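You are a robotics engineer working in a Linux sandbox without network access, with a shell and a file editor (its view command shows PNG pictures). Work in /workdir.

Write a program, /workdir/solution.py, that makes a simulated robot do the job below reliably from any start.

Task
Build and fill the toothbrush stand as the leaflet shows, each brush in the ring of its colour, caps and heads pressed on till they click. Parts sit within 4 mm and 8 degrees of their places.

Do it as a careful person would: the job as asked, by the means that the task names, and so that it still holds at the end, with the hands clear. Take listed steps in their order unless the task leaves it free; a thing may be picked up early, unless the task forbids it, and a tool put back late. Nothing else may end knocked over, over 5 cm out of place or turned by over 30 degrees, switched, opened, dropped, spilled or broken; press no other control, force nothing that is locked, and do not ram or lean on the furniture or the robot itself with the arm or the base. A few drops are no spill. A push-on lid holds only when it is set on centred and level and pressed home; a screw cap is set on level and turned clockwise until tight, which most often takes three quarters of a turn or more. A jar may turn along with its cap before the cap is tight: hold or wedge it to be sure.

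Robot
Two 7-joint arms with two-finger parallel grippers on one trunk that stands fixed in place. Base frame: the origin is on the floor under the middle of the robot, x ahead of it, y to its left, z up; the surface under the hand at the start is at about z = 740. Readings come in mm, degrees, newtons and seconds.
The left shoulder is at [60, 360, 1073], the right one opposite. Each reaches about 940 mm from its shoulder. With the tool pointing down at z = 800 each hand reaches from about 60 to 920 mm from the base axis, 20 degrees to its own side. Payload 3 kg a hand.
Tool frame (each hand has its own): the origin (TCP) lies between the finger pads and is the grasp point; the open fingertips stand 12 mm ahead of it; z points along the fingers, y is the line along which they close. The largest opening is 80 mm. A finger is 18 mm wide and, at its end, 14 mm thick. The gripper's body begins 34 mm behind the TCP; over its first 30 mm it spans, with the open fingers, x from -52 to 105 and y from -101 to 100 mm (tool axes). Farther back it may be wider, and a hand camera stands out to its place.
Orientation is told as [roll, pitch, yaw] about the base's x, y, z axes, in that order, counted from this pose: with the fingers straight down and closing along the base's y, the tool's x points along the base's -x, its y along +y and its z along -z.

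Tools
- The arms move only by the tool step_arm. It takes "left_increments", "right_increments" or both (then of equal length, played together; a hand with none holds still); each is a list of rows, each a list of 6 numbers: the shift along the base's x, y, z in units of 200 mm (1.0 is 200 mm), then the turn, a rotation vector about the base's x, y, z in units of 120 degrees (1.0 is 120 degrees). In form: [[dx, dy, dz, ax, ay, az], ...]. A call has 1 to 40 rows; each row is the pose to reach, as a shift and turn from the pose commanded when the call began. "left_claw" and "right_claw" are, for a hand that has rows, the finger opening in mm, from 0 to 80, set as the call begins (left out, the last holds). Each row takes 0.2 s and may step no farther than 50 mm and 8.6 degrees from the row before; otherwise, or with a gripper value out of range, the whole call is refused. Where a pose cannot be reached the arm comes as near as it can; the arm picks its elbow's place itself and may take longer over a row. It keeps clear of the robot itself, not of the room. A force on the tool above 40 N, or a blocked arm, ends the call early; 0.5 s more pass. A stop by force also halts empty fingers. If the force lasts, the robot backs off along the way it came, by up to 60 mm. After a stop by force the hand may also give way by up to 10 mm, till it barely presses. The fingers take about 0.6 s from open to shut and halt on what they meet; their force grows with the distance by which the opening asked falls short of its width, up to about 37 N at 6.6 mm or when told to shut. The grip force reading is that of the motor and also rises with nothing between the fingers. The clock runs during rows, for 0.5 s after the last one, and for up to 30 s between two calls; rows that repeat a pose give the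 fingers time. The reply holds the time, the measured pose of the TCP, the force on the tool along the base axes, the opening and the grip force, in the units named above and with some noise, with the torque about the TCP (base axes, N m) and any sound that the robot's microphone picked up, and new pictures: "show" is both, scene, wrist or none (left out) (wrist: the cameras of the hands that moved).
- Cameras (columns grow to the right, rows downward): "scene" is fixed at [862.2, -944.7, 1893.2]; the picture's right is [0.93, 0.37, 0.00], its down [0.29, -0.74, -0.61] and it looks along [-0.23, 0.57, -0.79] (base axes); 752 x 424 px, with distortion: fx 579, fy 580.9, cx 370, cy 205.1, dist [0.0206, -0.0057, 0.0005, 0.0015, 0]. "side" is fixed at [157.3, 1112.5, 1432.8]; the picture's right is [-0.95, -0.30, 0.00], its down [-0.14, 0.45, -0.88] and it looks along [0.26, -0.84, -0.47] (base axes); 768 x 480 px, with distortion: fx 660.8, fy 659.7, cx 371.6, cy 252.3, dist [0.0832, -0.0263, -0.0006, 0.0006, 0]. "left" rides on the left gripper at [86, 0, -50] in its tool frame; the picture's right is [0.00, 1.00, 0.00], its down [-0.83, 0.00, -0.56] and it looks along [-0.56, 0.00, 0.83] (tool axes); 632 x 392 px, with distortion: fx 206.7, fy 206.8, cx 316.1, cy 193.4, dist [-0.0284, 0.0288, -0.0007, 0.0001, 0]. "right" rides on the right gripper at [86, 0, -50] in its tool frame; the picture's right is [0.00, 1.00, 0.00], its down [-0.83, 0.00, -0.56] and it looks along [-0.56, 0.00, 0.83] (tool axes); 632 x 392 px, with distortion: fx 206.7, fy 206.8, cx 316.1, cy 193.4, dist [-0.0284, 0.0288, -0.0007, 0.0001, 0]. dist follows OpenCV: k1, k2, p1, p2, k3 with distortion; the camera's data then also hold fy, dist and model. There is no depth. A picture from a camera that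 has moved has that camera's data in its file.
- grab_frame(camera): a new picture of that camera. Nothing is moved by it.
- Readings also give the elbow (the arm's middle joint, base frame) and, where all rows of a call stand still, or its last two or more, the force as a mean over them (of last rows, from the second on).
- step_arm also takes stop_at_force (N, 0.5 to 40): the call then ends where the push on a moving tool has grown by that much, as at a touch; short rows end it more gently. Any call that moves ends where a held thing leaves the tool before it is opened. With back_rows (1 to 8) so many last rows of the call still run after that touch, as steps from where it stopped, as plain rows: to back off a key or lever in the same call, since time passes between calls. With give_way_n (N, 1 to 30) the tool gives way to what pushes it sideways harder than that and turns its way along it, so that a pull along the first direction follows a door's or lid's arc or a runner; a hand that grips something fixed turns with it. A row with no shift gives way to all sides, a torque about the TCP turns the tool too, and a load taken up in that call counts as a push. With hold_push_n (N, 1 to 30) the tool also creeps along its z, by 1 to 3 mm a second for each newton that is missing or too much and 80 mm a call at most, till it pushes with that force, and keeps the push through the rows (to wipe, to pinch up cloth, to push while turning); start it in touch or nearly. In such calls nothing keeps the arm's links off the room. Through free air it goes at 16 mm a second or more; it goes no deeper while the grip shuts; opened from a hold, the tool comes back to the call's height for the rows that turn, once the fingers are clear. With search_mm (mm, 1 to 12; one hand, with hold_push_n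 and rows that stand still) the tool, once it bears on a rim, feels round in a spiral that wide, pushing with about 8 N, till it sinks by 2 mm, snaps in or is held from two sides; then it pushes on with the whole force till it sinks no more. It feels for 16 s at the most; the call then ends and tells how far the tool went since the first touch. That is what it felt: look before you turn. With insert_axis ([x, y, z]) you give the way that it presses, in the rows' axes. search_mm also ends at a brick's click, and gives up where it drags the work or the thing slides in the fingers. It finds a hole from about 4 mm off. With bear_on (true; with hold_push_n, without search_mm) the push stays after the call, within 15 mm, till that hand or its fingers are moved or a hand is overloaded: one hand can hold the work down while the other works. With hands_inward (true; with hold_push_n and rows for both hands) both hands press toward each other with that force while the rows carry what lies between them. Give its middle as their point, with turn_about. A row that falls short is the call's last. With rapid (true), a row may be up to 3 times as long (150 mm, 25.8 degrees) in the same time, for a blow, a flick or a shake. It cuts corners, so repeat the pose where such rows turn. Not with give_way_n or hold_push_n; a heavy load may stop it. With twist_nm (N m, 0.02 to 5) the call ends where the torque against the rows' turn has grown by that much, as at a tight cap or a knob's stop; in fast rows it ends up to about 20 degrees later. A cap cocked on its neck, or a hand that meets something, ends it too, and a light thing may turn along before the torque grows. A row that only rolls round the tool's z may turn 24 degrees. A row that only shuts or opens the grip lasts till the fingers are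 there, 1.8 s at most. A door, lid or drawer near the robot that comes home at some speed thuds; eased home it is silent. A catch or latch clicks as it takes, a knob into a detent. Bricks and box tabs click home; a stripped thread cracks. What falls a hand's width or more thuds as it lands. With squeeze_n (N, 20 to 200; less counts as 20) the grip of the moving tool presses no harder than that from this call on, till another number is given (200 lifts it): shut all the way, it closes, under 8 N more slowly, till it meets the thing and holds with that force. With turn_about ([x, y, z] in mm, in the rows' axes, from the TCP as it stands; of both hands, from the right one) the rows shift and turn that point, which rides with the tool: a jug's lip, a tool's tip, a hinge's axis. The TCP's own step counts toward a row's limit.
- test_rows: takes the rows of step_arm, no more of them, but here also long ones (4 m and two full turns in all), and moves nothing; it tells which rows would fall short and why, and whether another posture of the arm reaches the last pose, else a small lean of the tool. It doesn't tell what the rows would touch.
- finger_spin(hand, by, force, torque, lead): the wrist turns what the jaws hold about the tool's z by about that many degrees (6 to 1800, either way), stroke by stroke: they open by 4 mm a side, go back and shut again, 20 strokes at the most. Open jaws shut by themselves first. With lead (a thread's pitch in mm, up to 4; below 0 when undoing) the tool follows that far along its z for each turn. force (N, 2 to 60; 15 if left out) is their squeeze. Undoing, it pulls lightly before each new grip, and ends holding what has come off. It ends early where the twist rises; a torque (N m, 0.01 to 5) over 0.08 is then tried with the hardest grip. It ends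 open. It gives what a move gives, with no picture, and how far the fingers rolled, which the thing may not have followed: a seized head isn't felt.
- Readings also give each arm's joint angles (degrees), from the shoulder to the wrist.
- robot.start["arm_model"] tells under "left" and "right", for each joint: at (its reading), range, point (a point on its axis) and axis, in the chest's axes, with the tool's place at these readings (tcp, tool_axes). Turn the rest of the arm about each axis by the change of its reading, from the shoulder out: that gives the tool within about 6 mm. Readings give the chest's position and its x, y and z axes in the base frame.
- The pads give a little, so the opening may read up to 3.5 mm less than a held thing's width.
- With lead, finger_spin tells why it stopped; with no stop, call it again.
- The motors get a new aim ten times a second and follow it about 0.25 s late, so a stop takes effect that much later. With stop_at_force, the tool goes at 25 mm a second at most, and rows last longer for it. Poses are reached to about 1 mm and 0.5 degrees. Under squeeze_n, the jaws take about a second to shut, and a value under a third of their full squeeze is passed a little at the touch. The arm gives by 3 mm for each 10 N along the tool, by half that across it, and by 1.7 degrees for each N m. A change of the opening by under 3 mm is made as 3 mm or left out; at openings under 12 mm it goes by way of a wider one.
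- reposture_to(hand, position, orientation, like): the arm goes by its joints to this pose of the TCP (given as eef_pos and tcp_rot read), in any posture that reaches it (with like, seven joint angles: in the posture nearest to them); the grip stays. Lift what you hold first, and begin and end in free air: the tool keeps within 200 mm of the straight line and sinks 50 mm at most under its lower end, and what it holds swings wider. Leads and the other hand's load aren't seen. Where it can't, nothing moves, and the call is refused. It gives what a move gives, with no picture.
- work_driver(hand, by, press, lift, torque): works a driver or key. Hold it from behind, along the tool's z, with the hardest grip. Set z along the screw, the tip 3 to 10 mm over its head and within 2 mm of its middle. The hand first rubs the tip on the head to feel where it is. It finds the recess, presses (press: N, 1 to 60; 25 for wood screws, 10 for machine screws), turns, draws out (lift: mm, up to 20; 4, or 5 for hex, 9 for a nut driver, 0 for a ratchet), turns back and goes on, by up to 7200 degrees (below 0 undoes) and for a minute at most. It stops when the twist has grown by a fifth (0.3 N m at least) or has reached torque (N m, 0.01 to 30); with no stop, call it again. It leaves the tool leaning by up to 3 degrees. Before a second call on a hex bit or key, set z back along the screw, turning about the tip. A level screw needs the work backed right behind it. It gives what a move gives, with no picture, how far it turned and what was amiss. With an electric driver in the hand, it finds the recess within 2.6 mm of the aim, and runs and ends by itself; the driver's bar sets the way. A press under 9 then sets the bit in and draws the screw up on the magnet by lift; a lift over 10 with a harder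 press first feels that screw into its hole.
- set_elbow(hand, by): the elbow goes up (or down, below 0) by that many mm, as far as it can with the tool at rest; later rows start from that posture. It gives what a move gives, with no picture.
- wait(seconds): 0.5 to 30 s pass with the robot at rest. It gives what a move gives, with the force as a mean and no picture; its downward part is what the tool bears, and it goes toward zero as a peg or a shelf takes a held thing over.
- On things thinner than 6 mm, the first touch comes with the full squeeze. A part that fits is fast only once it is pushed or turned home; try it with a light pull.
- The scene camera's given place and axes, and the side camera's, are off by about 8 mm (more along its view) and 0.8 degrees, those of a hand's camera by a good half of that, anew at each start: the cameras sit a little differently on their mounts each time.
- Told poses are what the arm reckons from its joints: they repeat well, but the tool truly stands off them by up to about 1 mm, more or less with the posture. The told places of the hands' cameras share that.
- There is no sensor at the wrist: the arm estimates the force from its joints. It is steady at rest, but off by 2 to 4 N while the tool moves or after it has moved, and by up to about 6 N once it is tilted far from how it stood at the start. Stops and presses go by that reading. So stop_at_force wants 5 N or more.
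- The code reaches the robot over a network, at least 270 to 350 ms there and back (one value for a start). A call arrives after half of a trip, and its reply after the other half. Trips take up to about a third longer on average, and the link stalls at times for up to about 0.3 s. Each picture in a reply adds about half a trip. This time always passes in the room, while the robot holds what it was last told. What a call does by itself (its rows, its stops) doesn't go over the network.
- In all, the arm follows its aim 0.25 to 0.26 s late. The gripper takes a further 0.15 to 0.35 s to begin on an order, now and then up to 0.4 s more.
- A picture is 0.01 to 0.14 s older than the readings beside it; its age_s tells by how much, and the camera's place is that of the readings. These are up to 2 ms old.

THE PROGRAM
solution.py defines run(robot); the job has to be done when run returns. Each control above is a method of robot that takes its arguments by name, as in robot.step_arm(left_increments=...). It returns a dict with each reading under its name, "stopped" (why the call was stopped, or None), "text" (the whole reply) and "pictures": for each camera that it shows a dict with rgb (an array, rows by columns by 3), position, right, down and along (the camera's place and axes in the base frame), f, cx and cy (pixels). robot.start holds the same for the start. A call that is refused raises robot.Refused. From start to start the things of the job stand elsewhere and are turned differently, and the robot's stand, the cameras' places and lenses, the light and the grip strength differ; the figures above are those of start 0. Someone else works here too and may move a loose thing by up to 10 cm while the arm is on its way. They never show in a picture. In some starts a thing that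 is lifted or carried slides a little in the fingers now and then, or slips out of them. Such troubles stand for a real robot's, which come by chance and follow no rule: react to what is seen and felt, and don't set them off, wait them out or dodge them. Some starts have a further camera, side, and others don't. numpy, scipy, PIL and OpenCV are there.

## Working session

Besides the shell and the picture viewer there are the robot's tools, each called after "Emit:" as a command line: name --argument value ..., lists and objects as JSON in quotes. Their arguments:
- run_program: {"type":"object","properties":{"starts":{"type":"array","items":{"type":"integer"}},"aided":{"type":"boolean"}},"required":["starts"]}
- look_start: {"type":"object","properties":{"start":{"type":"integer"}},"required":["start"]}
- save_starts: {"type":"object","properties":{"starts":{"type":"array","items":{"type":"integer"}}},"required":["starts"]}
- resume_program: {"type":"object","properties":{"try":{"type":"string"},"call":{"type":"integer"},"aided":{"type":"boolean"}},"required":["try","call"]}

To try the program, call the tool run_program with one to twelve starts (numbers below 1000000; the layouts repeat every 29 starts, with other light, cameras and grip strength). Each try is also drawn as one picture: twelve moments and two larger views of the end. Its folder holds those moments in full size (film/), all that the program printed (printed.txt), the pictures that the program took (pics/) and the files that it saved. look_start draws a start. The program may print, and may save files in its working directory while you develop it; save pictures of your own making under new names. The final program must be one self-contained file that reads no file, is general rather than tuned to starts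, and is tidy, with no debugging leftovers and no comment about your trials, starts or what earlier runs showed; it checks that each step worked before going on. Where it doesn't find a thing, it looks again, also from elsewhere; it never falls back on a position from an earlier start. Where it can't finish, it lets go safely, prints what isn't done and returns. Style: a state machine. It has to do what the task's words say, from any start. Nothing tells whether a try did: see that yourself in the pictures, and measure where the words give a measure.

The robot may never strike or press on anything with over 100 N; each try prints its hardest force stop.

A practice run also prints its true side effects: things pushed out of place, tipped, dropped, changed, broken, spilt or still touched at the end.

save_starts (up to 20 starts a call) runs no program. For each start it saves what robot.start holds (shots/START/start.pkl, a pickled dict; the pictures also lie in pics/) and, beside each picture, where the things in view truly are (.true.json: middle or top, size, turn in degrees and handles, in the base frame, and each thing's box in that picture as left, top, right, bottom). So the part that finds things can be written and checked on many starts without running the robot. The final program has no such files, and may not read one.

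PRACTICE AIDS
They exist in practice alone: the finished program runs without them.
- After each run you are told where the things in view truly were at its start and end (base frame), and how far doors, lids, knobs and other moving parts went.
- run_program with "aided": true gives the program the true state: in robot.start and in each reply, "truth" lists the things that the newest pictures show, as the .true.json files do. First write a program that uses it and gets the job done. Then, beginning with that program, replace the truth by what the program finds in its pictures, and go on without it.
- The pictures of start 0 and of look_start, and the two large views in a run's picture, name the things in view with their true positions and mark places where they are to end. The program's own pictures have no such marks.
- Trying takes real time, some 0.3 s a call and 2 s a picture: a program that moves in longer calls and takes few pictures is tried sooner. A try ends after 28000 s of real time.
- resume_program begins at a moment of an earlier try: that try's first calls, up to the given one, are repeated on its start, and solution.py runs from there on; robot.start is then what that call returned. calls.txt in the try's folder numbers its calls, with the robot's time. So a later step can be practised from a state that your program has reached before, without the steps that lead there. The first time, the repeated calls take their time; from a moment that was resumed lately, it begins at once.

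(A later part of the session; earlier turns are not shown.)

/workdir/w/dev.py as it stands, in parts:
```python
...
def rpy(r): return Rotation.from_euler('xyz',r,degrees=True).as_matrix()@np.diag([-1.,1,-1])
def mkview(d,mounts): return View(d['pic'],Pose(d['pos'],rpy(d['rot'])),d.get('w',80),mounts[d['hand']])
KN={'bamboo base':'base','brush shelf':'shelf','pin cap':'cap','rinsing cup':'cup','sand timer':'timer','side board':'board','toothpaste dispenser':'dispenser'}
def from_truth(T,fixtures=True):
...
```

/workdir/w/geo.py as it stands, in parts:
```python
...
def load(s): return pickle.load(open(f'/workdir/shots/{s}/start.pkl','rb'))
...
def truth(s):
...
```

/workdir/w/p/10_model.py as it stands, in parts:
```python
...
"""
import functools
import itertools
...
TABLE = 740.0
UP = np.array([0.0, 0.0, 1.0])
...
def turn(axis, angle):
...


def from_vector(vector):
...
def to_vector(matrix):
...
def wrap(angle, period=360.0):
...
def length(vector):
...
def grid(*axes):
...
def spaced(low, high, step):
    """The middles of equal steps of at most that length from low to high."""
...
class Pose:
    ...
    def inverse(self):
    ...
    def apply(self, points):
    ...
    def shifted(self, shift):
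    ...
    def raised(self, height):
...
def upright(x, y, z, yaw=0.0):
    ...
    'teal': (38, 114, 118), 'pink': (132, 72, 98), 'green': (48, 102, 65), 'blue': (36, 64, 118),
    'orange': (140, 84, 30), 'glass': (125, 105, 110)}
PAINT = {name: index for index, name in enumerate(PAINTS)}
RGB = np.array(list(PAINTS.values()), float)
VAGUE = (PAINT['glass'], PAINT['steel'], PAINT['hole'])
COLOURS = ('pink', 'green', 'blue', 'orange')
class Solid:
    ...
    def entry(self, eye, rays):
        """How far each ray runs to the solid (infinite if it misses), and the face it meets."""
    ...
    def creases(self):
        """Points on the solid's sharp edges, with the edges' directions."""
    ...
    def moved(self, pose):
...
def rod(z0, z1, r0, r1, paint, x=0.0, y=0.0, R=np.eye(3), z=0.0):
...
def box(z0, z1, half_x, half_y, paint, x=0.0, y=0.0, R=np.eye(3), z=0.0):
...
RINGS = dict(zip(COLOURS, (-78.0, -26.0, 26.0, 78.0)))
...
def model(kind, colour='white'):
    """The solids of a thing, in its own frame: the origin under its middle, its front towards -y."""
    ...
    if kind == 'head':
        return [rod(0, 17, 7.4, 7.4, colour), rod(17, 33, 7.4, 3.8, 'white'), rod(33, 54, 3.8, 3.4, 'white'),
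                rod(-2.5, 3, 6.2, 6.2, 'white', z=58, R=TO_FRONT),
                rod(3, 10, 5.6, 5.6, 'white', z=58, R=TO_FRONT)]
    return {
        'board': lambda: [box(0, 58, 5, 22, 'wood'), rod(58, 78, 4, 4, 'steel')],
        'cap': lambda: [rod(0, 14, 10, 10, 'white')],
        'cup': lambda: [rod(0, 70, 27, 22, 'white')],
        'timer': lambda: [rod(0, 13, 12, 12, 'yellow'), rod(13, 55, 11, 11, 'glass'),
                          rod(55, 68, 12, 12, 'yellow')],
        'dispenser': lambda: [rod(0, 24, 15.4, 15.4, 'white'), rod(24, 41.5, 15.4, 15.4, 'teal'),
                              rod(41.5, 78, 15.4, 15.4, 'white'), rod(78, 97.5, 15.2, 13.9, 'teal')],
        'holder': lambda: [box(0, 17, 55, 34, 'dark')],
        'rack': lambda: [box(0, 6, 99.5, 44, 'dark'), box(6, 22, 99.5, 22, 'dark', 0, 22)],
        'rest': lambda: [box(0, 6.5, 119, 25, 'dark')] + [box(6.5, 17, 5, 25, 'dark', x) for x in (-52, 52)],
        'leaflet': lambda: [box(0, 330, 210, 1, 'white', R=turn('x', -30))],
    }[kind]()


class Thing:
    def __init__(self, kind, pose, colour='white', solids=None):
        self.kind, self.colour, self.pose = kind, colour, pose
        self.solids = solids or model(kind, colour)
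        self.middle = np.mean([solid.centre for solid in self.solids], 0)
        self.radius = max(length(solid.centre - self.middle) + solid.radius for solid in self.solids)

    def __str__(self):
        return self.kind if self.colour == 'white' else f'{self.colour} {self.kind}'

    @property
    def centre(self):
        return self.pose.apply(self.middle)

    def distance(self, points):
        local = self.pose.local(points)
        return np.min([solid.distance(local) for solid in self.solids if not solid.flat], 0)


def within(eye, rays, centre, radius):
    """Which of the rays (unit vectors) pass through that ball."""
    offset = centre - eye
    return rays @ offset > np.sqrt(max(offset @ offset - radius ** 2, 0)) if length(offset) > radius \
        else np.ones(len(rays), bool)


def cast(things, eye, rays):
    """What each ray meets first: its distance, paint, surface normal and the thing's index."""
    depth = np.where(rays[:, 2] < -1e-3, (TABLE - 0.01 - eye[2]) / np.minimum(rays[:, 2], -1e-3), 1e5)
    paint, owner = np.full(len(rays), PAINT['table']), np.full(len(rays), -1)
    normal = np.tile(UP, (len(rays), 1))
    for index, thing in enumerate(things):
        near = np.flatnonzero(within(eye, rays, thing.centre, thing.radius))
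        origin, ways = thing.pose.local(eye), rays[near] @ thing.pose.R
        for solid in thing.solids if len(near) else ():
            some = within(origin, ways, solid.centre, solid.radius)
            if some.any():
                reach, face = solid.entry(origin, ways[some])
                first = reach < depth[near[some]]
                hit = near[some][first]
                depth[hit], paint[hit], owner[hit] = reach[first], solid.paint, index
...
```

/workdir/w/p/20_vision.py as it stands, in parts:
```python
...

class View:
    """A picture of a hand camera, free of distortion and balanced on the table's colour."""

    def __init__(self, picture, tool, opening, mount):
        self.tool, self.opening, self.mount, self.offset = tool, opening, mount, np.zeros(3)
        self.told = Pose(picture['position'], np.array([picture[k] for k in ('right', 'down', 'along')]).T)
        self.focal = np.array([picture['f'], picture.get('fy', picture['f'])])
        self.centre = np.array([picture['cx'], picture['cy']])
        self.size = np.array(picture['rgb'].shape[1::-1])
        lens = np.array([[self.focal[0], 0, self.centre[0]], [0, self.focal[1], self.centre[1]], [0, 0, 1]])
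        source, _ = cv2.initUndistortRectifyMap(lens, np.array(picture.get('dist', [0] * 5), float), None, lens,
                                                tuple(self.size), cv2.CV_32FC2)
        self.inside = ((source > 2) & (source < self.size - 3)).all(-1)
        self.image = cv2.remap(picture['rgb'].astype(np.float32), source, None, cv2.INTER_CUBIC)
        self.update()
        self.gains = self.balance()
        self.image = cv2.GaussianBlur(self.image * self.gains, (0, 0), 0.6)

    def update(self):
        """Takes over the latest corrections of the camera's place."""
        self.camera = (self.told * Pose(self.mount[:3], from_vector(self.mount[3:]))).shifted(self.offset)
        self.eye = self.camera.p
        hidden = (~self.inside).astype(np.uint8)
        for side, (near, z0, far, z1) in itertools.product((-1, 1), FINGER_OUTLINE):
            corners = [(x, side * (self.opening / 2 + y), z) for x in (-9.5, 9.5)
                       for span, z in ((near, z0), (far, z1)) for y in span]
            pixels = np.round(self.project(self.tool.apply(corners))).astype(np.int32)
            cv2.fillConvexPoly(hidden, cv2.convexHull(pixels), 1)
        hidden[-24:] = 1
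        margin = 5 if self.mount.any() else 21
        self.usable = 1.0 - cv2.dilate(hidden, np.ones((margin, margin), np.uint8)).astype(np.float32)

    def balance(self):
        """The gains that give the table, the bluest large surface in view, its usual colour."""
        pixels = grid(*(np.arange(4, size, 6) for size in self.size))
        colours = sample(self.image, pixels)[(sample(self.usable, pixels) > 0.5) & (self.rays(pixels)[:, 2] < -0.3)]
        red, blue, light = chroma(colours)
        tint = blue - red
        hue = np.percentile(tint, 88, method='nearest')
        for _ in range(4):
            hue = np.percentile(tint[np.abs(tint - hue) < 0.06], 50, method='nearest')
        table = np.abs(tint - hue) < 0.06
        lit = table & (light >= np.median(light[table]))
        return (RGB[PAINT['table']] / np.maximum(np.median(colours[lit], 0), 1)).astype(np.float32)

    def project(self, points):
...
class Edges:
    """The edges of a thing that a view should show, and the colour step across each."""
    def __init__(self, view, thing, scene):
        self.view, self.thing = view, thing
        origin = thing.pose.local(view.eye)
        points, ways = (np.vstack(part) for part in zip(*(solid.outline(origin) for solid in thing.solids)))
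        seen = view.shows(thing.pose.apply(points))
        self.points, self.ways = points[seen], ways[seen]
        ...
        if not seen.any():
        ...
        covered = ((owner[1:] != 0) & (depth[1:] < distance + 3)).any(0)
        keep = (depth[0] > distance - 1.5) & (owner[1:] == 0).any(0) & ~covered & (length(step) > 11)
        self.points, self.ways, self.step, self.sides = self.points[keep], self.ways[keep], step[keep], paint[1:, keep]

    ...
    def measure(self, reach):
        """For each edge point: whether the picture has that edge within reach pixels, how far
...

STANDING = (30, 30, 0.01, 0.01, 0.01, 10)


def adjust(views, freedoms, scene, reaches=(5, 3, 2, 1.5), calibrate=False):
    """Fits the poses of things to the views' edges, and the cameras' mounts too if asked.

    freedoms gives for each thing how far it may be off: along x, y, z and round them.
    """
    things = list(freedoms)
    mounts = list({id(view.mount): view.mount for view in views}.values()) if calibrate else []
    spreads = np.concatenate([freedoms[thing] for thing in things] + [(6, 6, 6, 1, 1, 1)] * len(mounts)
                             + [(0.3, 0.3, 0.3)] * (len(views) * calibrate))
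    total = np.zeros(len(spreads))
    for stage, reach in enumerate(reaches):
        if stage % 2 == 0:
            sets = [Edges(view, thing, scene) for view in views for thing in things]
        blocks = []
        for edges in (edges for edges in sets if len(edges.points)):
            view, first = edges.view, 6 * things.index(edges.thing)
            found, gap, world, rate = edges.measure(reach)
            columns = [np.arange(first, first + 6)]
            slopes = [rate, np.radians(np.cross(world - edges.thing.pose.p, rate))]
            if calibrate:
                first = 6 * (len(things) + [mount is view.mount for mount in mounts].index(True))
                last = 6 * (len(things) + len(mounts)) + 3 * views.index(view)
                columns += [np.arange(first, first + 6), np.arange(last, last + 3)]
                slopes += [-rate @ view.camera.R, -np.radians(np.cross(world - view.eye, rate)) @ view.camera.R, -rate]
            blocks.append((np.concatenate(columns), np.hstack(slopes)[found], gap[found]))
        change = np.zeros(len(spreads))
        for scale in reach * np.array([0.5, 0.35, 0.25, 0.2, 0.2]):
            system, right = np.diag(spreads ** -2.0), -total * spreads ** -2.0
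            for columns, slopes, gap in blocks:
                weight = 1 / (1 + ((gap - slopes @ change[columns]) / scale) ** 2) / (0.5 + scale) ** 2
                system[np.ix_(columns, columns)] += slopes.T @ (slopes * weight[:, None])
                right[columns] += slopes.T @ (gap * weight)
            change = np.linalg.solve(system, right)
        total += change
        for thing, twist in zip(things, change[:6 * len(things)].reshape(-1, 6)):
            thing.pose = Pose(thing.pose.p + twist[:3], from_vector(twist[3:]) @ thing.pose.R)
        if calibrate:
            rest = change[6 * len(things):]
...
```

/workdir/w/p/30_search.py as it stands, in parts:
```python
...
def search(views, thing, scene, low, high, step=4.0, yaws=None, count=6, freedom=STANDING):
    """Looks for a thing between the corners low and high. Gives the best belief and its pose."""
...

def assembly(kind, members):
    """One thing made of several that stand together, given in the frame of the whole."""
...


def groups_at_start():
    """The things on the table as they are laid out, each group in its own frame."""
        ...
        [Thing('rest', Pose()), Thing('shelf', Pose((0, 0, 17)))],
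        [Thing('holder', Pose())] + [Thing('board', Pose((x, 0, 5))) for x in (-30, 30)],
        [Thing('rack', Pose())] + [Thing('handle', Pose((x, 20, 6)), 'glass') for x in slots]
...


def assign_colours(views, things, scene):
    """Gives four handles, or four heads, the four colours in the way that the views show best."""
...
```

View /workdir/w/a.png

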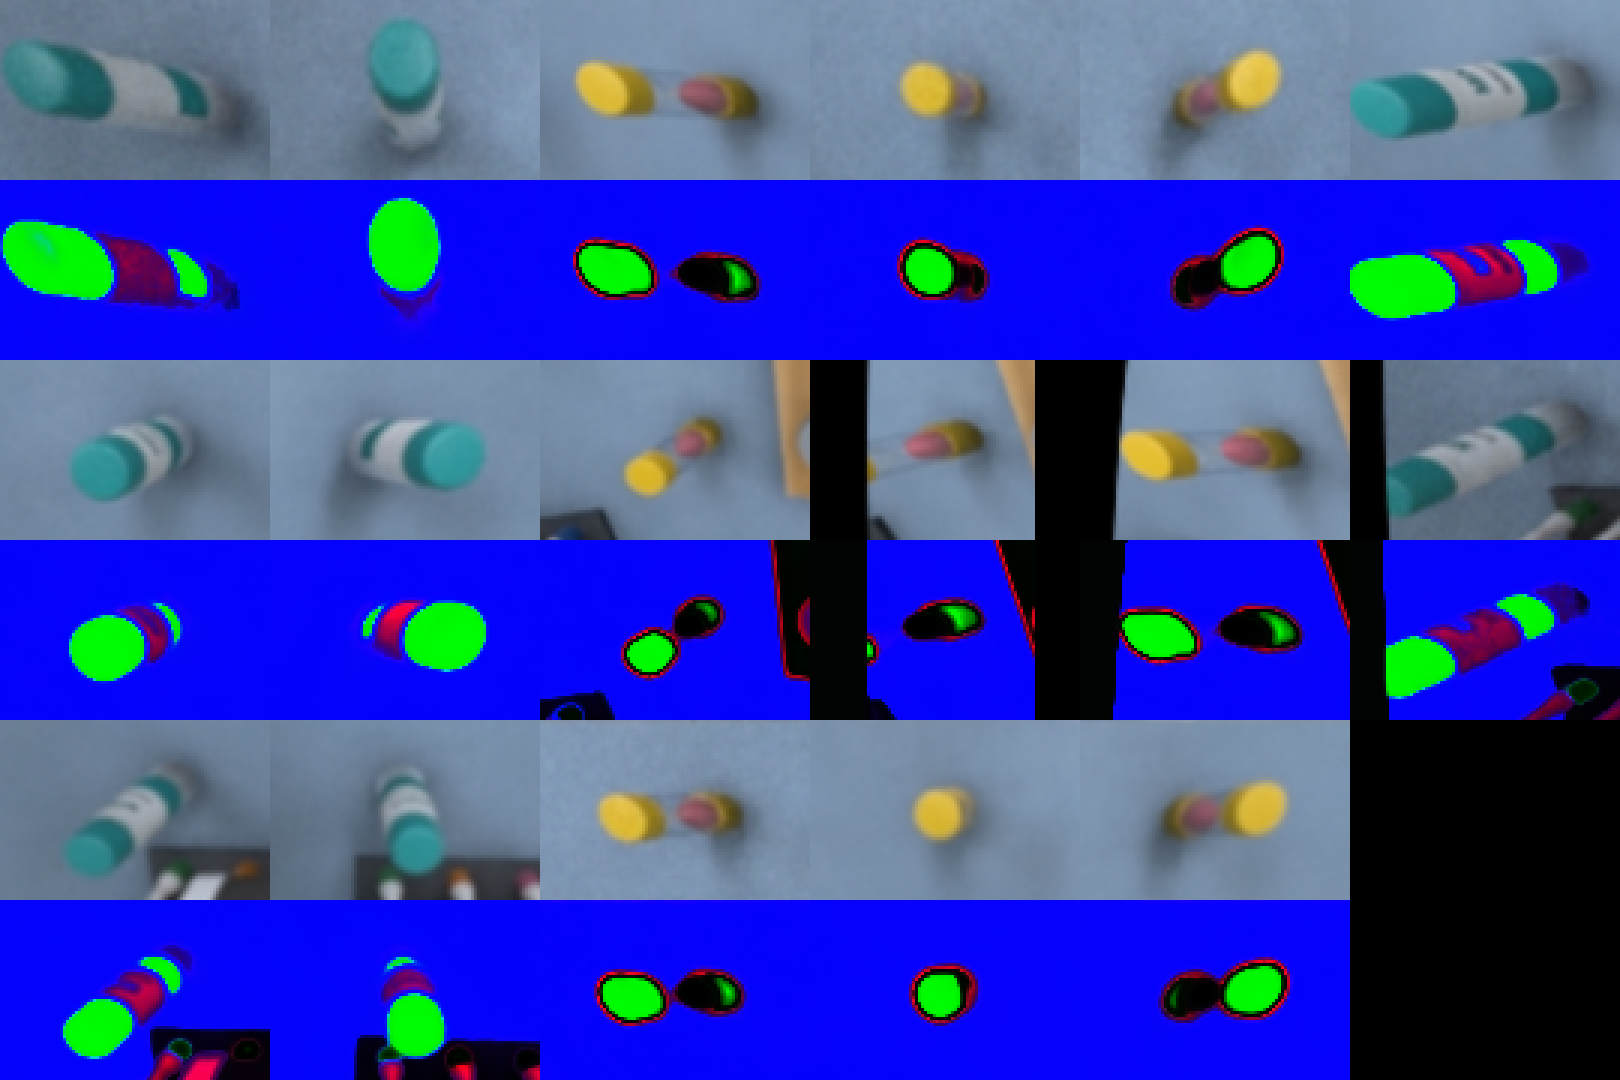

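```bash
cd /workdir/w; python3 - <<'E'
s=open('p/10_model.py').read()
s=s.replace("'glass': (125, 105, 110)}","'pale': (135, 143, 152), 'unknown': (90, 90, 90)}")
s=s.replace("VAGUE = (PAINT['glass'], PAINT['steel'], PAINT['hole'])","VAGUE = tuple(PAINT[name] for name in ('pale', 'unknown', 'steel', 'hole'))")
s=s.replace("""rod(13, 55, 11, 11, 'glass'),
                          rod(55, 68""","""rod(13, 34, 9.5, 3, 'pink'),
                          rod(55, 68""")
a=s.index("        'dispenser': lambda"); b=s.index("        'holder'")
s=s[:a]+"        'dispenser': lambda: [rod(0, 78, 15.4, 15.4, 'pale'), rod(78, 97.5, 15.2, 13.9, 'teal')],\n"+s[b:]
a=s.index("class Thing:"); b=s.index("def within(")
s=s[:a]+'''class Thing:
    def __init__(self, kind, pose, colour='white', solids=None):
        self.kind, self.colour, self.pose = kind, colour, pose
        self.solids = solids or model(kind, colour)
        self.middle = np.mean([solid.centre for solid in self.solids], 0)
        self.radius = max(length(solid.centre - self.middle) + solid.radius for solid in self.solids)
        self.group = [self]

    def __str__(self):
        return self.kind if self.colour == 'white' else f'{self.colour} {self.kind}'

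    @property
    def centre(self):
        return self.pose.apply(self.middle)

    @functools.cached_property
    def skeleton(self):
        return np.vstack([solid.creases[0] for solid in self.solids if not solid.flat])

    @property
    def points(self):
        return self.pose.apply(self.skeleton)

    def distance(self, points):
        local = self.pose.local(points)
        return np.min([solid.distance(local) for solid in self.solids if not solid.flat], 0)

    def clearance(self, others, enough=25.0):
        """The smallest gap to other things; no more than enough is told."""
        own = self.points
        low, high, least = own.min(0) - enough, own.max(0) + enough, enough
        for other in others:
            if other is self or length(other.centre - self.centre) > other.radius + self.radius + enough:
                continue
            theirs = other.points
            near = theirs[((theirs > low) & (theirs < high)).all(1)]
            mine = own[((own > theirs.min(0) - enough) & (own < theirs.max(0) + enough)).all(1)]
            for thing, points in ((self, near), (other, mine)):
                if len(points):
                    least = min(least, thing.distance(points).min())
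        return least

    def join(self, group):
        """Leaves the things it stood with and stands with these from now on."""
        self.group.remove(self)
        self.group = group
        group.append(self)

    def carry_to(self, pose):
        """Moves the thing together with those it stands with."""
        change = pose * self.pose.inverse()
        for member in self.group:
            member.pose = change * member.pose


'''+s[b:]
open('p/10_model.py','w').write(s)

s=open('p/20_vision.py').read()
s=s.replace("""~covered & (length(step) > 11)""","""~covered & (length(step) > 11)
        keep &= (paint[1:] != PAINT['unknown']).all(0)""")
s=s.replace('''class View:
    """A picture of a hand camera, free of distortion and balanced on the table's colour."""

    def __init__(self, picture, tool, opening, mount):
        self.tool, self.opening, self.mount, self.offset = tool, opening, mount, np.zeros(3)
''','''class Lens:
    """What is learnt of one hand camera: how it is off on its mount and the table's hue in it."""

    def __init__(self):
        self.mount, self.hue, self.gains = np.zeros(6), None, np.ones(3, np.float32)


class View:
    """A picture of a hand camera, free of distortion and balanced on the table's colour."""

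    def __init__(self, picture, tool, opening, lens):
        self.tool, self.opening, self.lens, self.offset = tool, opening, lens, np.zeros(3)
''')
s=s.replace("""        lens = np.array([[self.focal[0], 0, self.centre[0]], [0, self.focal[1], self.centre[1]], [0, 0, 1]])
        source, _ = cv2.initUndistortRectifyMap(lens, np.array(picture.get('dist', [0] * 5), float), None, lens,""","""        matrix = np.array([[self.focal[0], 0, self.centre[0]], [0, self.focal[1], self.centre[1]], [0, 0, 1]])
        source, _ = cv2.initUndistortRectifyMap(matrix, np.array(picture.get('dist', [0] * 5), float), None, matrix,""")
s=s.replace("""        self.gains = self.balance()
        self.image = cv2.GaussianBlur(self.image * self.gains, (0, 0), 0.6)""","""        self.balance()
        self.image = cv2.GaussianBlur(self.image * lens.gains, (0, 0), 0.6)""")
s=s.replace("""        self.camera = (self.told * Pose(self.mount[:3], from_vector(self.mount[3:]))).shifted(self.offset)""","""        mount = self.lens.mount
        self.camera = (self.told * Pose(mount[:3], from_vector(mount[3:]))).shifted(self.offset)""").replace("5 if self.mount.any()","5 if mount.any()")
s=s.replace('"""The gains that give the table, the bluest large surface in view, its usual colour."""','"""Finds the gains that give the table, the bluest large surface in view, its usual colour."""')
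s=s.replace("""        hue = np.percentile(tint, 88, method='nearest')
        for _ in range(4):
            hue = np.percentile(tint[np.abs(tint - hue) < 0.06], 50, method='nearest')
        table = np.abs(tint - hue) < 0.06
        lit = table & (light >= np.median(light[table]))
        return (RGB[PAINT['table']] / np.maximum(np.median(colours[lit], 0), 1)).astype(np.float32)
""","""        if self.lens.hue is None:
            self.lens.hue = np.percentile(tint, 88, method='nearest')
            for _ in range(4):
                self.lens.hue = np.percentile(tint[np.abs(tint - self.lens.hue) < 0.06], 50, method='nearest')
        table = np.abs(tint - self.lens.hue) < 0.06
        if table.sum() > 100:
            lit = np.median(colours[table & (light >= np.median(light[table]))], 0)
            self.lens.gains = (RGB[PAINT['table']] / np.maximum(lit, 1)).astype(np.float32)
""")
a=s.index("STANDING = ")
s=s[:a]+'''STANDING = (30, 30, 0.01, 0.01, 0.01, 10)


def adjust(views, freedoms, scene, reaches=(5, 3, 2, 1.5), frame=None, calibrate=False):
    """Fits the poses of things to the views' edges, and the cameras' mounts too if asked.

    freedoms tells for each thing how far it may be off along x, y, z and round them: in the
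    axes and about the origin of frame, or else in the room's axes about the thing's foot.
    """
    things = list(freedoms)
    lenses = list(dict.fromkeys(view.lens for view in views)) if calibrate else []
    spreads = np.concatenate([freedoms[thing] for thing in things] + [(6, 6, 6, 1, 1, 1)] * len(lenses)
                             + [(0.3, 0.3, 0.3)] * (len(views) * calibrate))
    frames = {thing: frame or Pose(thing.pose.p) for thing in things}
    total = np.zeros(len(spreads))
    for stage, reach in enumerate(reaches):
        if stage % 2 == 0:
            sets = [Edges(view, thing, scene) for view in views for thing in things]
        blocks = []
        for edges in (edges for edges in sets if len(edges.points)):
            view, axes = edges.view, frames[edges.thing]
            found, gap, world, rate = edges.measure(reach)
            columns = [6 * things.index(edges.thing) + np.arange(6)]
            slopes = [rate @ axes.R, np.radians(np.cross(world - axes.p, rate)) @ axes.R]
            if calibrate:
                columns += [6 * (len(things) + lenses.index(view.lens)) + np.arange(6),
                            6 * (len(things) + len(lenses)) + 3 * views.index(view) + np.arange(3)]
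                slopes += [-rate @ view.camera.R, -np.radians(np.cross(world - view.eye, rate)) @ view.camera.R, -rate]
            blocks.append((np.concatenate(columns), np.hstack(slopes)[found], gap[found]))
        change = np.zeros(len(spreads))
        for scale in reach * np.array([0.5, 0.35, 0.25, 0.2, 0.2]):
            system, right = np.diag(spreads ** -2.0), -total * spreads ** -2.0
            for columns, slopes, gap in blocks:
                weight = 1 / (1 + ((gap - slopes @ change[columns]) / scale) ** 2) / (0.5 + scale) ** 2
                system[np.ix_(columns, columns)] += slopes.T @ (slopes * weight[:, None])
                right[columns] += slopes.T @ (gap * weight)
            change = np.linalg.solve(system, right)
        total += change
        for thing, twist in zip(things, change[:6 * len(things)].reshape(-1, 6)):
            axes = frames[thing]
            thing.pose = axes * Pose(twist[:3], from_vector(twist[3:])) * axes.inverse() * thing.pose
            frames[thing] = axes.shifted(axes.R @ twist[:3])
        if calibrate:
            rest = change[6 * len(things):]
            for lens, twist in zip(lenses, rest[:6 * len(lenses)].reshape(-1, 6)):
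                lens.mount = lens.mount + twist
            for view, shift in zip(views, rest[6 * len(lenses):].reshape(-1, 3)):
                view.offset = view.offset + shift
                view.update()
'''
open('p/20_vision.py','w').write(s)
s=open('p/30_search.py').read()
s=s.replace("'glass'","'unknown'")
a=s.index("def assembly("); b=s.index("def groups_at_start")
s=s[:a]+'''def search_group(views, group, scene, low, high, yaws=None):
    """Looks for things that stand together, as one. Gives the belief and the first one's pose."""
    anchor = group[0].pose.inverse()
    whole = Thing(group[0].kind, Pose(group[0].pose.p),
                  solids=[solid.moved(anchor * member.pose) for member in group for solid in member.solids])
    if whole.kind == 'leaflet':
        yaws = spaced(-135, -45, 1.2)
    return search(views, whole, [thing for thing in scene if thing not in group], low, high, yaws=yaws)


'''+s[b:]
a=s.index("def groups_at_start"); b=s.index("def assign_colours")
s=s[:a]+'''def expected_groups():
    """The things of the job, in the groups in which they are laid out."""
    def at(kind, x=0, y=0, z=0, colour='white'):
        return Thing(kind, upright(x, y, TABLE + z), colour)

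    places = (-75, -25, 25, 75)
    groups = [[at('base')], [at('rest'), at('shelf', z=17)], [at('holder'), at('board', -30, 0, 5), at('board', 30, 0, 5)],
              [at('leaflet')], [at('rack')] + [at(kind, x, y, 6, 'unknown') for kind, y in (('handle', 20), ('head', -29))
                                               for x in places]]
    groups += [[at(kind)] for kind in ('cup', 'cup', 'dispenser', 'timer', 'cap', 'cap')]
    for group in groups:
        for thing in group:
            thing.group = group
    return groups


'''+s[b:]
open('p/30_search.py','w').write(s)
E
cat > p/40_arm.py <<'E'


# --------------------------------------------------------------------------------- arms

FINGERS_DOWN = np.diag([-1.0, 1.0, -1.0])
FINGER_TIP, FINGER_HALF_WIDTH = 12.4, 9.0
CAMERA_PLACE, CAMERA_WAY = np.array([86.0, 0.0, -50.0]), np.array([-0.56, 0.0, 0.83])
WRIST_BACK, WRIST_OFFSET, WRIST_REACH = 207.0, 88.0, 719.0


class Slipped(Exception):
    """The held part has left the fingers."""


class Blocked(Exception):
    """The arm did not get where it was sent."""


def stance(yaw, tilt=0.0, skew=0.0):
    """The tool's axes: heading yaw, tilted about its closing line (camera up) and skewed across it."""
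    return turn('z', yaw) @ turn('y', tilt) @ turn('x', skew) @ FINGERS_DOWN


def heading(tool):
    return np.degrees(np.arctan2(-tool.R[0, 1], tool.R[1, 1]))


@functools.cache
def hand_body():
    return Thing('hand', Pose(), solids=[
        box(-50, -34, 23, 101, 'grey'), box(-100, -50, 31, 101, 'grey'), box(-82, -46, 11, 16, 'dark', -41),
        box(-12, 12, 12, 12, 'dark', 97, z=-67, R=turn('y', -34)), box(-30, 30, 6, 6, 'dark', 58, z=-84, R=turn('y', 67)),
        box(-113, -100, 45, 45, 'grey'), rod(-310, -113, 90, 90, 'grey')])


@functools.cache
def hand_fingers(opening):
    half = opening / 2
    return Thing('fingers', Pose(), solids=[solid for side in (-1, 1) for solid in (
        box(-7, FINGER_TIP, FINGER_HALF_WIDTH, 7, 'dark', y=side * (half + 7)),
        box(-10, 10, FINGER_HALF_WIDTH, 3.6, 'grey', y=side * (half + 16.7), z=-14.5, R=turn('x', side * 34)),
        box(-34, -22, 10, 7.5, 'grey', y=side * (half + 18.7)))])


def hand_gaps(tool, opening, things):
    """How far the hand's body and its fingers stay from the things and the table."""
    gaps = []
    for piece in (hand_body(), hand_fingers(round(opening))):
        piece.pose = tool
        gaps.append(min(piece.clearance(things), piece.points[:, 2].min() - TABLE))
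    return gaps


class Arm:
    def __init__(self, robot, name):
        self.robot, self.name, self.side = robot, name, 1 if name == 'left' else -1
        joints = robot.start['arm_model'][name]
        chest = Pose(robot.start['chest position'], np.transpose(robot.start['chest axes']))
        self.shoulder, self.roll_range = chest.apply(joints['point'][1]), joints['range'][6]
        self.lens, self.part, self.in_hand, self.held_width = Lens(), None, None, 0.0
        self.read(robot.start)
        self.aim = self.pose

    def read(self, reply):
        angles = reply[f'{self.name}_tcp_rot']
        self.pose = Pose(reply[f'{self.name}_eef_pos'], turn('xyz', angles) @ FINGERS_DOWN)
        self.opening, self.stopped = reply[f'{self.name}_width'], reply.get('stopped')
        if self.part:
            self.part.pose = self.pose * self.in_hand

    def hold(self, part):
        self.part, self.in_hand, self.held_width = part, self.pose.inverse() * part.pose, self.opening

    def roll(self, tool):
        """The last joint's angle at that pose, and the tool's heading counted on from it."""
        out = tool.p - WRIST_BACK * tool.R[:, 2] - self.shoulder
        bearing, middle = np.degrees(np.arctan2(out[1], out[0])), np.mean(self.roll_range)
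        roll = wrap(heading(tool) - bearing - middle) + middle
        return roll, bearing + roll

    def strain(self, tool):
        """A cost for how near a pose, and the way up from it, come to the arm's limits."""
        spare = np.inf
        for lift in (0, 120):
            out = tool.p + lift * UP - WRIST_BACK * tool.R[:, 2] - self.shoulder
            along = out @ tool.R[:, 2]
            spare = min(spare, WRIST_REACH - np.hypot(length(out - along * tool.R[:, 2]) - WRIST_OFFSET, along))
        roll = self.roll(tool)[0]
        roll_spare, inner = min(roll - self.roll_range[0], self.roll_range[1] - roll), length(out[:2])
        if spare < 5 or roll_spare < 9 or inner < 215:
            return np.inf
        return max(0, 45 - spare) / 12 + max(0, 25 - roll_spare) / 10 + max(0, 320 - inner) / 30

    def between(self, start, goal, step, angle):
        """Poses from start to goal, turning the way that the last joint allows."""
        swing = self.roll(goal)[1] - self.roll(start)[1]
        if abs(wrap(swing)) < 8:
            swing = wrap(swing)
        rest = to_vector(turn('z', -swing) @ goal.R @ start.R.T)
        count = max(1, int(np.ceil(max(length(goal.p - start.p) / step, np.hypot(swing, length(rest)) / angle))))
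        return [Pose(start.p + share * (goal.p - start.p), turn('z', share * swing) @ from_vector(share * rest) @ start.R)
                for share in np.arange(1, count + 1) / count]

    def through(self, goals, step, angle):
        return [self.between(start, goal, step, angle) for start, goal in zip([self.pose] + goals, goals)]

    def rows(self, poses):
        return [[*map(float, (pose.p - self.pose.p) / 200), *map(float, to_vector(pose.R @ self.pose.R.T) / 120)]
                for pose in poses]

    def can_follow(self, goals):
        """Asks the robot whether the tool can go through these poses in turn."""
        poses = sum(self.through(goals, 400, 60), [])
        try:
            reply = self.robot.test_rows(**{f'{self.name}_increments': self.rows(poses)})
        except self.robot.Refused:
            return True
        return not any('fall short' in key and value for key, value in reply.items())

    def call(self, poses, look=False, claw=None, **options):
        """One call of step_arm. Gives its reply, with a View under 'view' if asked to look."""
        if claw is not None:
            options[f'{self.name}_claw'] = float(claw)
        reply = dict(self.robot.step_arm(**{f'{self.name}_increments': self.rows(poses)}, **options,
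                                         show='wrist' if look else 'none'))
        self.read(reply)
        self.aim = self.pose if self.stopped else poses[-1]
        if self.part and (self.opening < 0.5 * self.held_width or 'left the tool' in (self.stopped or '')):
            self.part = None
            raise Slipped
        if look:
            reply['view'] = View(reply['pictures'][self.name], self.pose, self.opening, self.lens)
        return reply

    def move(self, *goals, step=None, look=False, claw=None):
        """Goes through free air by way of these poses. Gives a View from the last if asked."""
        legs = self.through(list(goals), step or (32 if self.part else 46), 7.8)
        poses = [pose for leg in legs for pose in leg + leg[-1:]][:None if look else -1]
        while poses:
            turned = np.cumsum([length(to_vector(b.R @ a.R.T)) for a, b in zip([self.pose] + poses, poses)])
            count = min(40, int((turned < 170).sum()))
            reply = self.call(poses[:count], look and count >= len(poses), claw)
            if self.stopped or length(self.pose.p - self.aim.p) > 12:
                self.aim = self.pose
                raise Blocked
            poses = self.between(self.pose, poses[count], 46, 7.8) + poses[count + 1:] if poses[count:] else []
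            claw = None
        return reply.get('view')

    def feel(self, goal, force, step):
        """Goes towards a pose in short steps and stops at a touch. Gives the sounds heard."""
        heard = ''
        while True:
            poses = self.between(self.pose, goal, step, 2.0)
            heard += str(self.call(poses[:40], stop_at_force=force).get('heard') or '')
            if self.stopped or len(poses) <= 40 or length(self.pose.p - self.aim.p) > 4:
                return heard

    def unload(self):
        """Takes back whatever push is left after a touch."""
        if length(self.aim.p - self.pose.p) > 1.0:
            self.call([self.pose.shifted(self.pose.p - self.aim.p)])
            self.aim = self.pose

    def grip(self, opening, squeeze=200, look=False):
        if opening > self.opening:
            self.part = None
        return self.call([self.pose] * 2, look, opening, squeeze_n=squeeze).get('view')

    def look(self):
        return self.call([self.pose], look=True)['view']

    def route(self, goal, things, opening=None):
        """Up, across and down to a pose: as low as keeps the hand and its load clear of the things."""
        others = [thing for thing in things if thing is not self.part]
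        opening, best = max(self.opening, opening or 0), (-np.inf, None)
        for pull, height in itertools.product((0, 120), np.arange(min(self.pose.p[2], goal.p[2]), 1130, 20)):
            start, end = (pose.raised(max(0, height - pose.p[2])) for pose in (self.pose, goal))
            way = [start] + [pose.shifted((-pull, 0, 0)) for pose in (start, end) if pull] + [end]
            least = np.inf
            for tool in (tool for a, b in zip(way, way[1:]) for tool in [a] + self.between(a, b, 25, 12)):
                least = min(least, *hand_gaps(tool, opening, others), self.load_gap(tool, others))
                if least < best[0]:
                    break
            if least > best[0]:
                best = least, way + [goal]
            if least > 20:
                break
        way = [self.pose] + best[1]
        return [b for a, b in zip(way, way[1:]) if b is goal or length(b.p - a.p) + length(to_vector(b.R @ a.R.T)) > 1]

    def load_gap(self, tool, things):
        if not self.part:
            return np.inf
        pose, self.part.pose = self.part.pose, tool * self.in_hand
        gap = min(self.part.clearance(things), self.part.points[:, 2].min() - TABLE)
        self.part.pose = pose
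        return gap

    @property
    def home(self):
        return Pose((360, self.side * 680, 1090), stance(self.side * 20))

    def viewpoints(self, point, distance, things):
        """Free poses from which the camera has a point in the middle of its picture, the easiest first."""
        found = []
        for yaw, tilt in itertools.product(range(-180, 180, 20), (20, 5, -12)):
            axes = stance(yaw, tilt)
            tool = Pose(point - axes @ (CAMERA_PLACE + distance * CAMERA_WAY), axes)
            cost = self.strain(tool) + abs(tilt - 20) / 30
            if cost < 4 and min(hand_gaps(tool, 80, things)) > 20:
                found.append((cost + abs(self.roll(tool)[1] - self.roll(self.pose)[1]) / 300, tool))
        return [tool for _, tool in sorted(found, key=lambda entry: entry[0])]
E
cat > p/50_plan.py <<'E'


# ----------------------------------------------------------------------------- planning

Handling = collections.namedtuple('Handling', 'tip widths squeeze entry symmetry clicks')
ANY_WAY = range(-180, 180, 15)
# tip: the fingertips' height on the part; widths: the part's width for each heading of the tool
# on it; entry: how far over its seat it first meets its counterpart; symmetry: turns that look alike.
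HANDLING = {
    'board': Handling(40, {90: 10, -90: 10, 0: 44, 180: 44}, 200, 10, (0, 180), False),
    'shelf': Handling(0, {0: 44, 180: 44}, 200, 20, (0,), False),
    'cap': Handling(3, dict.fromkeys(ANY_WAY, 20), 200, 10, ANY_WAY, True),
    'handle': Handling(86, {a: 26 for a in ANY_WAY if 45 <= abs(a) <= 135}, 200, 68, (0,), False),
    'head': Handling(24, {a: 12 for a in ANY_WAY if 45 <= abs(a) <= 135}, 200, 16, (0,), True),
    'timer': Handling(50, dict.fromkeys(ANY_WAY, 24), 20, 10, ANY_WAY, False),
    'dispenser': Handling(76, dict.fromkeys(ANY_WAY, 31), 200, 10, ANY_WAY, False),
    'cup': Handling(50, dict.fromkeys(ANY_WAY, 47), 20, 9, ANY_WAY, False)}
TILTS = (0, -7, 7, -14, 14, -21, 21, -28, 28, 35)


class Transfer:
    """One way to take a part to a seat: the arm, the tool's pose on the part and the part's turn there."""

    def __init__(self, arm, part, grasp, width, spin, cost):
        self.arm, self.part, self.grasp, self.width, self.spin, self.cost = arm, part, grasp, width, spin, cost
        self.opening = width + (12 if part.kind in ('handle', 'shelf') else 20)
        self.spot = None

    def seated(self, seat):
        return seat * Pose(R=turn('z', self.spin))


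def grasps(part):
    """The tool's possible poses on a standing part, each with the width there and a cost."""
    handling = HANDLING[part.kind]
    tip = max(handling.tip, TABLE + 2.8 - part.pose.p[2])
    skews = (0, -7, 7, -13, 13) if part.kind == 'shelf' else (0,)
    for (yaw, width), tilt, skew in itertools.product(handling.widths.items(), TILTS, skews):
        axes = stance(yaw, tilt, skew)
        height = tip + (FINGER_TIP, FINGER_HALF_WIDTH) @ np.abs(axes[2, [2, 0]])
        cost = abs(tilt) / 7 + max(0, -tilt) / 20 + (12 + abs(skew) / 2 if skew else 0)
        if part.kind == 'board' and width > 10:
            cost += 4
        if part.kind in ('handle', 'head'):
            cost += abs(yaw - 90) / 200 if yaw > 0 else 1.2
        yield Pose((0, 0, height), axes), width, cost


def crowding(tool, opening, things):
    """A cost for how near the hand comes to other things."""
    body, fingers = hand_gaps(tool, opening, things)
    return np.inf if body < 3 or fingers < 1.5 else max(0, 16 - body) / 4 + max(0, 7 - fingers) / 2


def transfers(arms, part, seat, spins, scene, limit=np.inf):
    """The ways to take a part to a seat, the best first."""
    others, queue, known = [thing for thing in scene if thing is not part], [], {}

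    def remembered(function, subject, tool, *more):
        key = (subject, *np.round(tool.p), *np.round(tool.R.ravel(), 2) + 0.0)
        if key not in known:
            known[key] = function(tool, *more)
        return known[key]

    seats = {spin: seat * Pose(R=turn('z', spin)) for spin in spins}
    for arm, (grasp, width, cost) in itertools.product(arms, grasps(part)):
        pick = part.pose * grasp
        cost += arm.strain(pick) + max(0, -arm.side * pick.p[1]) / 300
        for spin in spins if cost < limit else ():
            place = seats[spin] * grasp
            strain, swing = remembered(lambda tool: (arm.strain(tool), arm.roll(tool)[1]), arm, place)
            total = cost + strain + abs(swing - remembered(arm.roll, arm.name, pick)[1]) / 400 + abs(swing) / 900
            if total < limit:
                queue.append((total, len(queue), False, Transfer(arm, part, grasp, width, spin, total)))
    heapq.heapify(queue)
    while queue:
        _, number, checked, way = heapq.heappop(queue)
        if checked:
            yield way
            continue
        for tool in (part.pose * way.grasp, seats[way.spin] * way.grasp):
            if way.cost < limit:
                way.cost += remembered(crowding, way.opening, tool, way.opening, others)
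        if way.cost < limit:
            heapq.heappush(queue, (way.cost, number, True, way))


def free_spots(part, arms, scene, table, near):
    """Upright poses of a part on bare table with room round them, those in easy reach first."""
    others = [thing for thing in scene if thing is not part]
    low, high = table
    places = grid(np.arange(low[0] + 60, high[0] - 250, 30), np.arange(low[1] + 150, high[1] - 150, 30), [TABLE])
    column = np.min([thing.distance(places + UP * height) for thing in others for height in (5, 50)], 0)
    far = np.max([length((places - arm.shoulder)[:, :2]) for arm in arms], 0)
    close = np.min([length((places - arm.shoulder)[:, :2]) for arm in arms], 0)
    cost = np.maximum(0, 120 - column) / 15 + np.maximum(0, far - 680) / 25 + np.maximum(0, 380 - close) / 25 \
        + length((places - near)[:, :2]) / 250
    chosen = []
    for index in np.argsort(cost):
        if column[index] > 50 and all(length(places[index] - other) > 70 for other in chosen):
            chosen.append(places[index])
    return chosen[:10]


def stopovers(arms, part, seat, scene, table):
    """Ways to stand a part on the table so that it can be taken on to its seat from there."""
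    start, found = part.pose, []
    turns = range(-180, 180, 30) if len(HANDLING[part.kind].symmetry) < 3 else (0,)
    for place in free_spots(part, arms, scene, table, start.p):
        for yaw in turns:
            spot = part.pose = upright(*place, yaw)
            fits = part.clearance(scene) > 20 and (part.points[:, :2] > table[0] + 15).all()
            onward = fits and next(transfers(arms, part, seat, HANDLING[part.kind].symmetry, scene, 30), None)
            part.pose = start
            first = onward and next(transfers(arms, part, spot, ANY_WAY if len(turns) == 1 else (0,), scene, 30), None)
            if first:
                first.spot, first.cost = spot, first.cost + onward.cost + STOPOVER_COST
                found.append(first)
        if len(found) >= min(6, 2 * len(turns)):
            break
    return sorted(found, key=lambda way: way.cost)


STOPOVER_COST = 6
E
sed -i 's/^import functools/import collections\nimport functools\nimport heapq/' p/10_model.py
python3 - <<'E'
s=open('/workdir/w/dev.py').read()
s=s.replace("def mkview(d,mounts):","def lenses(M=None):\n    L={h:Lens() for h in('left','right')}\n    for h in M or (): L[h].mount=M[h].copy()\n    return L\ndef mkview(d,mounts):")
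open('/workdir/w/dev.py','w').write(s)
E
cat > t10.py <<'E'
from dev import *
import geo
class R: pass
SE=[('board',None,-122,40,8),('board',None,122,40,8),('shelf',None,0,40,66),('cap',None,-122,40,76),('cap',None,122,40,76)]+[('handle',c,x,40,8) for c,x in RINGS.items()]+[('head',c,x,40,120) for c,x in RINGS.items()]+[('timer',None,28,-36,8),('dispenser',None,-28,-36,8),('cup',None,-96,-36,18),('cup',None,96,-36,18)]
LF={(s%29):[d for d in pickle.load(open(f'det{s}.pkl','rb')) if d[0]=='leaflet'][0] for s in range(100,112)}
for s in map(int,sys.argv[1:]):
    r=R(); r.start=geo.load(s); arms=[Arm(r,'left'),Arm(r,'right')]; S=from_truth(geo.truth(s)); t0=time.time()
    if s in LF: S.append(Thing('leaflet',Pose(LF[s][2],LF[s][3])))
    base=[t for t in S if t.kind=='base'][0]; done=[]; line=''
    xs=min(t.pose.p[0] for t in S); table=(np.array([xs-50,-700]),np.array([xs+670,700]))
    for k,c,x,y,z in SE:
        seat=base.pose*Pose((x,y,z)); P=[t for t in S if t.kind==k and t not in done and c in(None,t.colour)]
        if not P: line+=' ?'; continue
        W=[w for w in (next(transfers(arms,p,seat,HANDLING[k].symmetry,S,30),None) for p in P) if w]
        w=min(W,key=lambda w:w.cost) if W else None; p=w.part if w else P[0]; tag=''
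        if not w or w.cost>10:
            o=stopovers(arms,p,seat,S,table)
            if o and (not w or o[0].cost<w.cost): w=o[0]; tag='*'
        line+=f' {k[:3]}'+(f'{tag}{w.arm.name[0].upper()}{w.cost:.0f}'+(f'/{180-w.grasp.lean:.0f}' if w.grasp.lean<179 else '') if w else '!!!')
        p.pose=seat; done.append(p)
    print(s,line,round(time.time()-t0),flush=True)
E
(python3 t10.py $(seq 0 14) > o1.txt 2>&1 &  python3 t10.py $(seq 15 28) > o2.txt 2>&1; wait); cat o1.txt o2.txt
```

```text
0  boaR3 boaL0 sheL1 capL6/14 capL4 hanR2 hanR3 hanR1 hanR1 heaR3 heaR2/7 heaR2/7 heaR2/7 timR4/14 disR1 cupR2/7 cupL1/7 7
1  boaR2 boaL0 sheL3/14 capR4 capL4 hanR2 hanR2 hanR1 hanR1 heaR2 heaR2/7 heaR2/7 heaR2/7 timR3/14 disR1 cupR2/7 cupL1/7 6
2  boaL2 boaL0 sheL0 capL4 capR4 hanR2 hanR2 hanR1 hanR1 heaR2 heaR3/14 heaR1/7 heaR3/7 timR3/14 disR1 cupL1/7 cupL1/7 6
3  boaL2 boaL0 sheL0 capL4 capL4 hanR2 hanR3 hanR1 hanR1 heaR2 heaR2/7 heaR2/7 heaR2/7 timR3/14 disR1 cupL1/7 cupL1/7 6
4  boaR3 boaL4 sheL0 capR4 capL4 hanR2 hanR3 hanR1 hanR1 heaR2 heaR2/7 heaR3/14 heaR2/7 timR3/14 disR1 cupL2/7 cupL1/7 7
5  boaL2 boaL0 sheL0 capL4 capL4 hanR2 hanR3 hanR2 hanR5 heaR3 heaR2/7 heaR3 heaR7/7 timR3/14 disR1 cupR2/7 cupL2/7 6
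6  boaR3 boaL0 sheL19/7 capR5 capL4 hanR2 hanR3 hanR1 hanR1 heaR2 heaR2/7 heaR4/14 heaR3/14 timR3/14 disR1 cupL1/7 cupL1/7 8
7  boaL6/35 boaR7/14 she!!! capL8/28 capR7/14 hanR12/28 hanR12/28 hanR5/21 hanR5/21 heaR11/28 heaR5/28 heaR5/28 heaR4/21 timR3/14 disR1 cupL2/7 cupR1/7 11
8  boaL2 boaL7/14 sheL5/14 capL4 capR5 hanR2 hanR2 hanR1 hanR1 heaR2 heaR1/7 heaR1/7 heaR1/7 timR3/7 disR1 cupL1/7 cupL1/7 6
9  boaL2 boaR1 sheL0 capL4 capL6/14 hanR2 hanR3 hanR1 hanR1 heaR2 heaR3/7 heaR1/7 heaR2/7 timR3/14 disR1 cupL1/7 cupR2/7 6
10  boaR2 boaR1 sheL1 capL5 capR6/7 hanR2 hanR2 hanR1 hanR1 heaR2 heaR1/7 heaR1/7 heaR1/7 timR3/14 disR1 cupL1/7 cupL1/7 6
11  boaL2 boaL0 sheL0 capL4 capL5/7 hanR2 hanR3 hanR1 hanR1 heaR3 heaR2/7 heaR2/7 heaR2/7 timR3/14 disR1 cupR2/7 cupL2/7 7
12  boaL2 boaL1 sheL0 capL4 capL4 hanR2 hanR2 hanR1 hanR1 heaR2 heaR1/7 heaR1/7 heaR1/7 timR3/14 disR1 cupL1/7 cupL2/7 6
13  boaR9/7 boaL3/14 sheL0 capR6/7 capL4 hanR2 hanR3 hanR1 hanR1 heaR3 heaR2/7 heaR3/14 heaR2/7 timR3/14 disR1 cupL5 cupL1/7 8
14  boaL2 boaL0 sheL0 capL4 capL5 hanR2 hanR2 hanR1 hanR1 heaR2 heaR1/7 heaR1/7 heaR1/7 timR3/14 disR1 cupR1/7 cupL1/7 8
15  boaL2 boaR1 sheL8/21 capL4 capR6/7 hanR2 hanR2 hanR1 hanR1 heaR2 heaR1/7 heaR1/7 heaR1/7 timR3/14 disR1 cupL1/7 cupR2/7 6
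16  boaL2 boaL0 sheL0 capL4 capR7/14 hanR2 hanR3 hanR1 hanR1 heaR2 heaR1/7 heaR1/7 heaR1/7 timR3/14 disR1 cupL1/7 cupL2 8
17  boaL2 boaL4/14 sheL0 capL4 capL7/14 hanR2 hanR2 hanR1 hanR1 heaR4 heaR2/7 heaR1 heaR1/7 timR3/14 disR1 cupL1/7 cupL1/7 6
18  boaL2 boaL0 sheL0 capL4 capL4 hanR2 hanR3 hanR1 hanR1 heaR2 heaR2/7 heaR2/7 heaR2/7 timR3/14 disR1 cupL2/7 cupL1/7 7
19  boaL5/14 boaR1 sheL23/13 capL7/14 capR6 hanR4 hanR2 hanR1 hanR1 heaR5/7 heaR2/7 heaR1/7 heaR1/7 timR3/14 disR1 cupL1/7 cupL3/7 7
20  boaL3 boaL0 sheL1 capL4 capL7/14 hanR2 hanR4 hanR2 hanR4 heaR3 heaR2/7 heaR2/7 heaR5 tim*R13 disR3 cupR2/7 cupL2 13
21  boaL2 boaL4 sheL0 capL4 capL8/7 hanR6/7 hanR4 hanR1 hanR1 heaL5/7 heaR3/7 heaR2/7 heaR1/7 timR3/14 disL1 cupL1/7 cupL1/7 7
22  boaL2 boaL0 sheL0 capL4 capR9 hanR2 hanR2 hanR1 hanR1 heaR2 heaR1/7 heaR1/7 heaR1/7 timR3/14 disR1 cupL2/7 cupR2/7 8
23  boaL2 boaL0 sheL0 capL4 capL4 hanR2 hanR2 hanR1 hanR1 heaR3 heaR2/7 heaR1/7 heaR3 timR3/14 disR1 cupL1/7 cupL1/7 7
24  boaL2 boaL2 sheL1/7 capL6/7 cap!!! hanR2 hanR3 hanR1 hanR1 heaR2 heaR2/7 heaR3 heaR2 timR3/14 disR1 cupL1/7 cup*L8 17
25  boaL7/7 boaL0 sheL0 capL6/14 capL4 hanR2 hanR3 hanR1 hanR1 heaR3 heaR2/7 heaR3/7 heaR2/7 timR3/14 disR1 cupL2 cupL1/7 6
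26  boaL2 boaL0 sheL0 capL4 capL4 hanR1 hanR2 hanR1 hanR1 heaR2 heaR1/7 heaR1/7 heaR1/7 timR3/14 disR1 cupL1/7 cupL1/7 6
27  boaL2 boaL3 sheL2 capL4 capL7/14 hanR2 hanR2 hanR1 hanR1 heaR2 heaR1/7 heaR1/7 heaR1/7 timR3/14 disR1 cupL1/7 cupL3/14 5
28  boaL2 boaL8/28 sheL1 capL6/14 capR7 hanR3 hanR4/7 hanR1 hanR2/7 heaR4/7 heaR3/7 heaR3/7 heaR1/7 timR3/14 disR1 cupL1/7 cupR2/7 7
```

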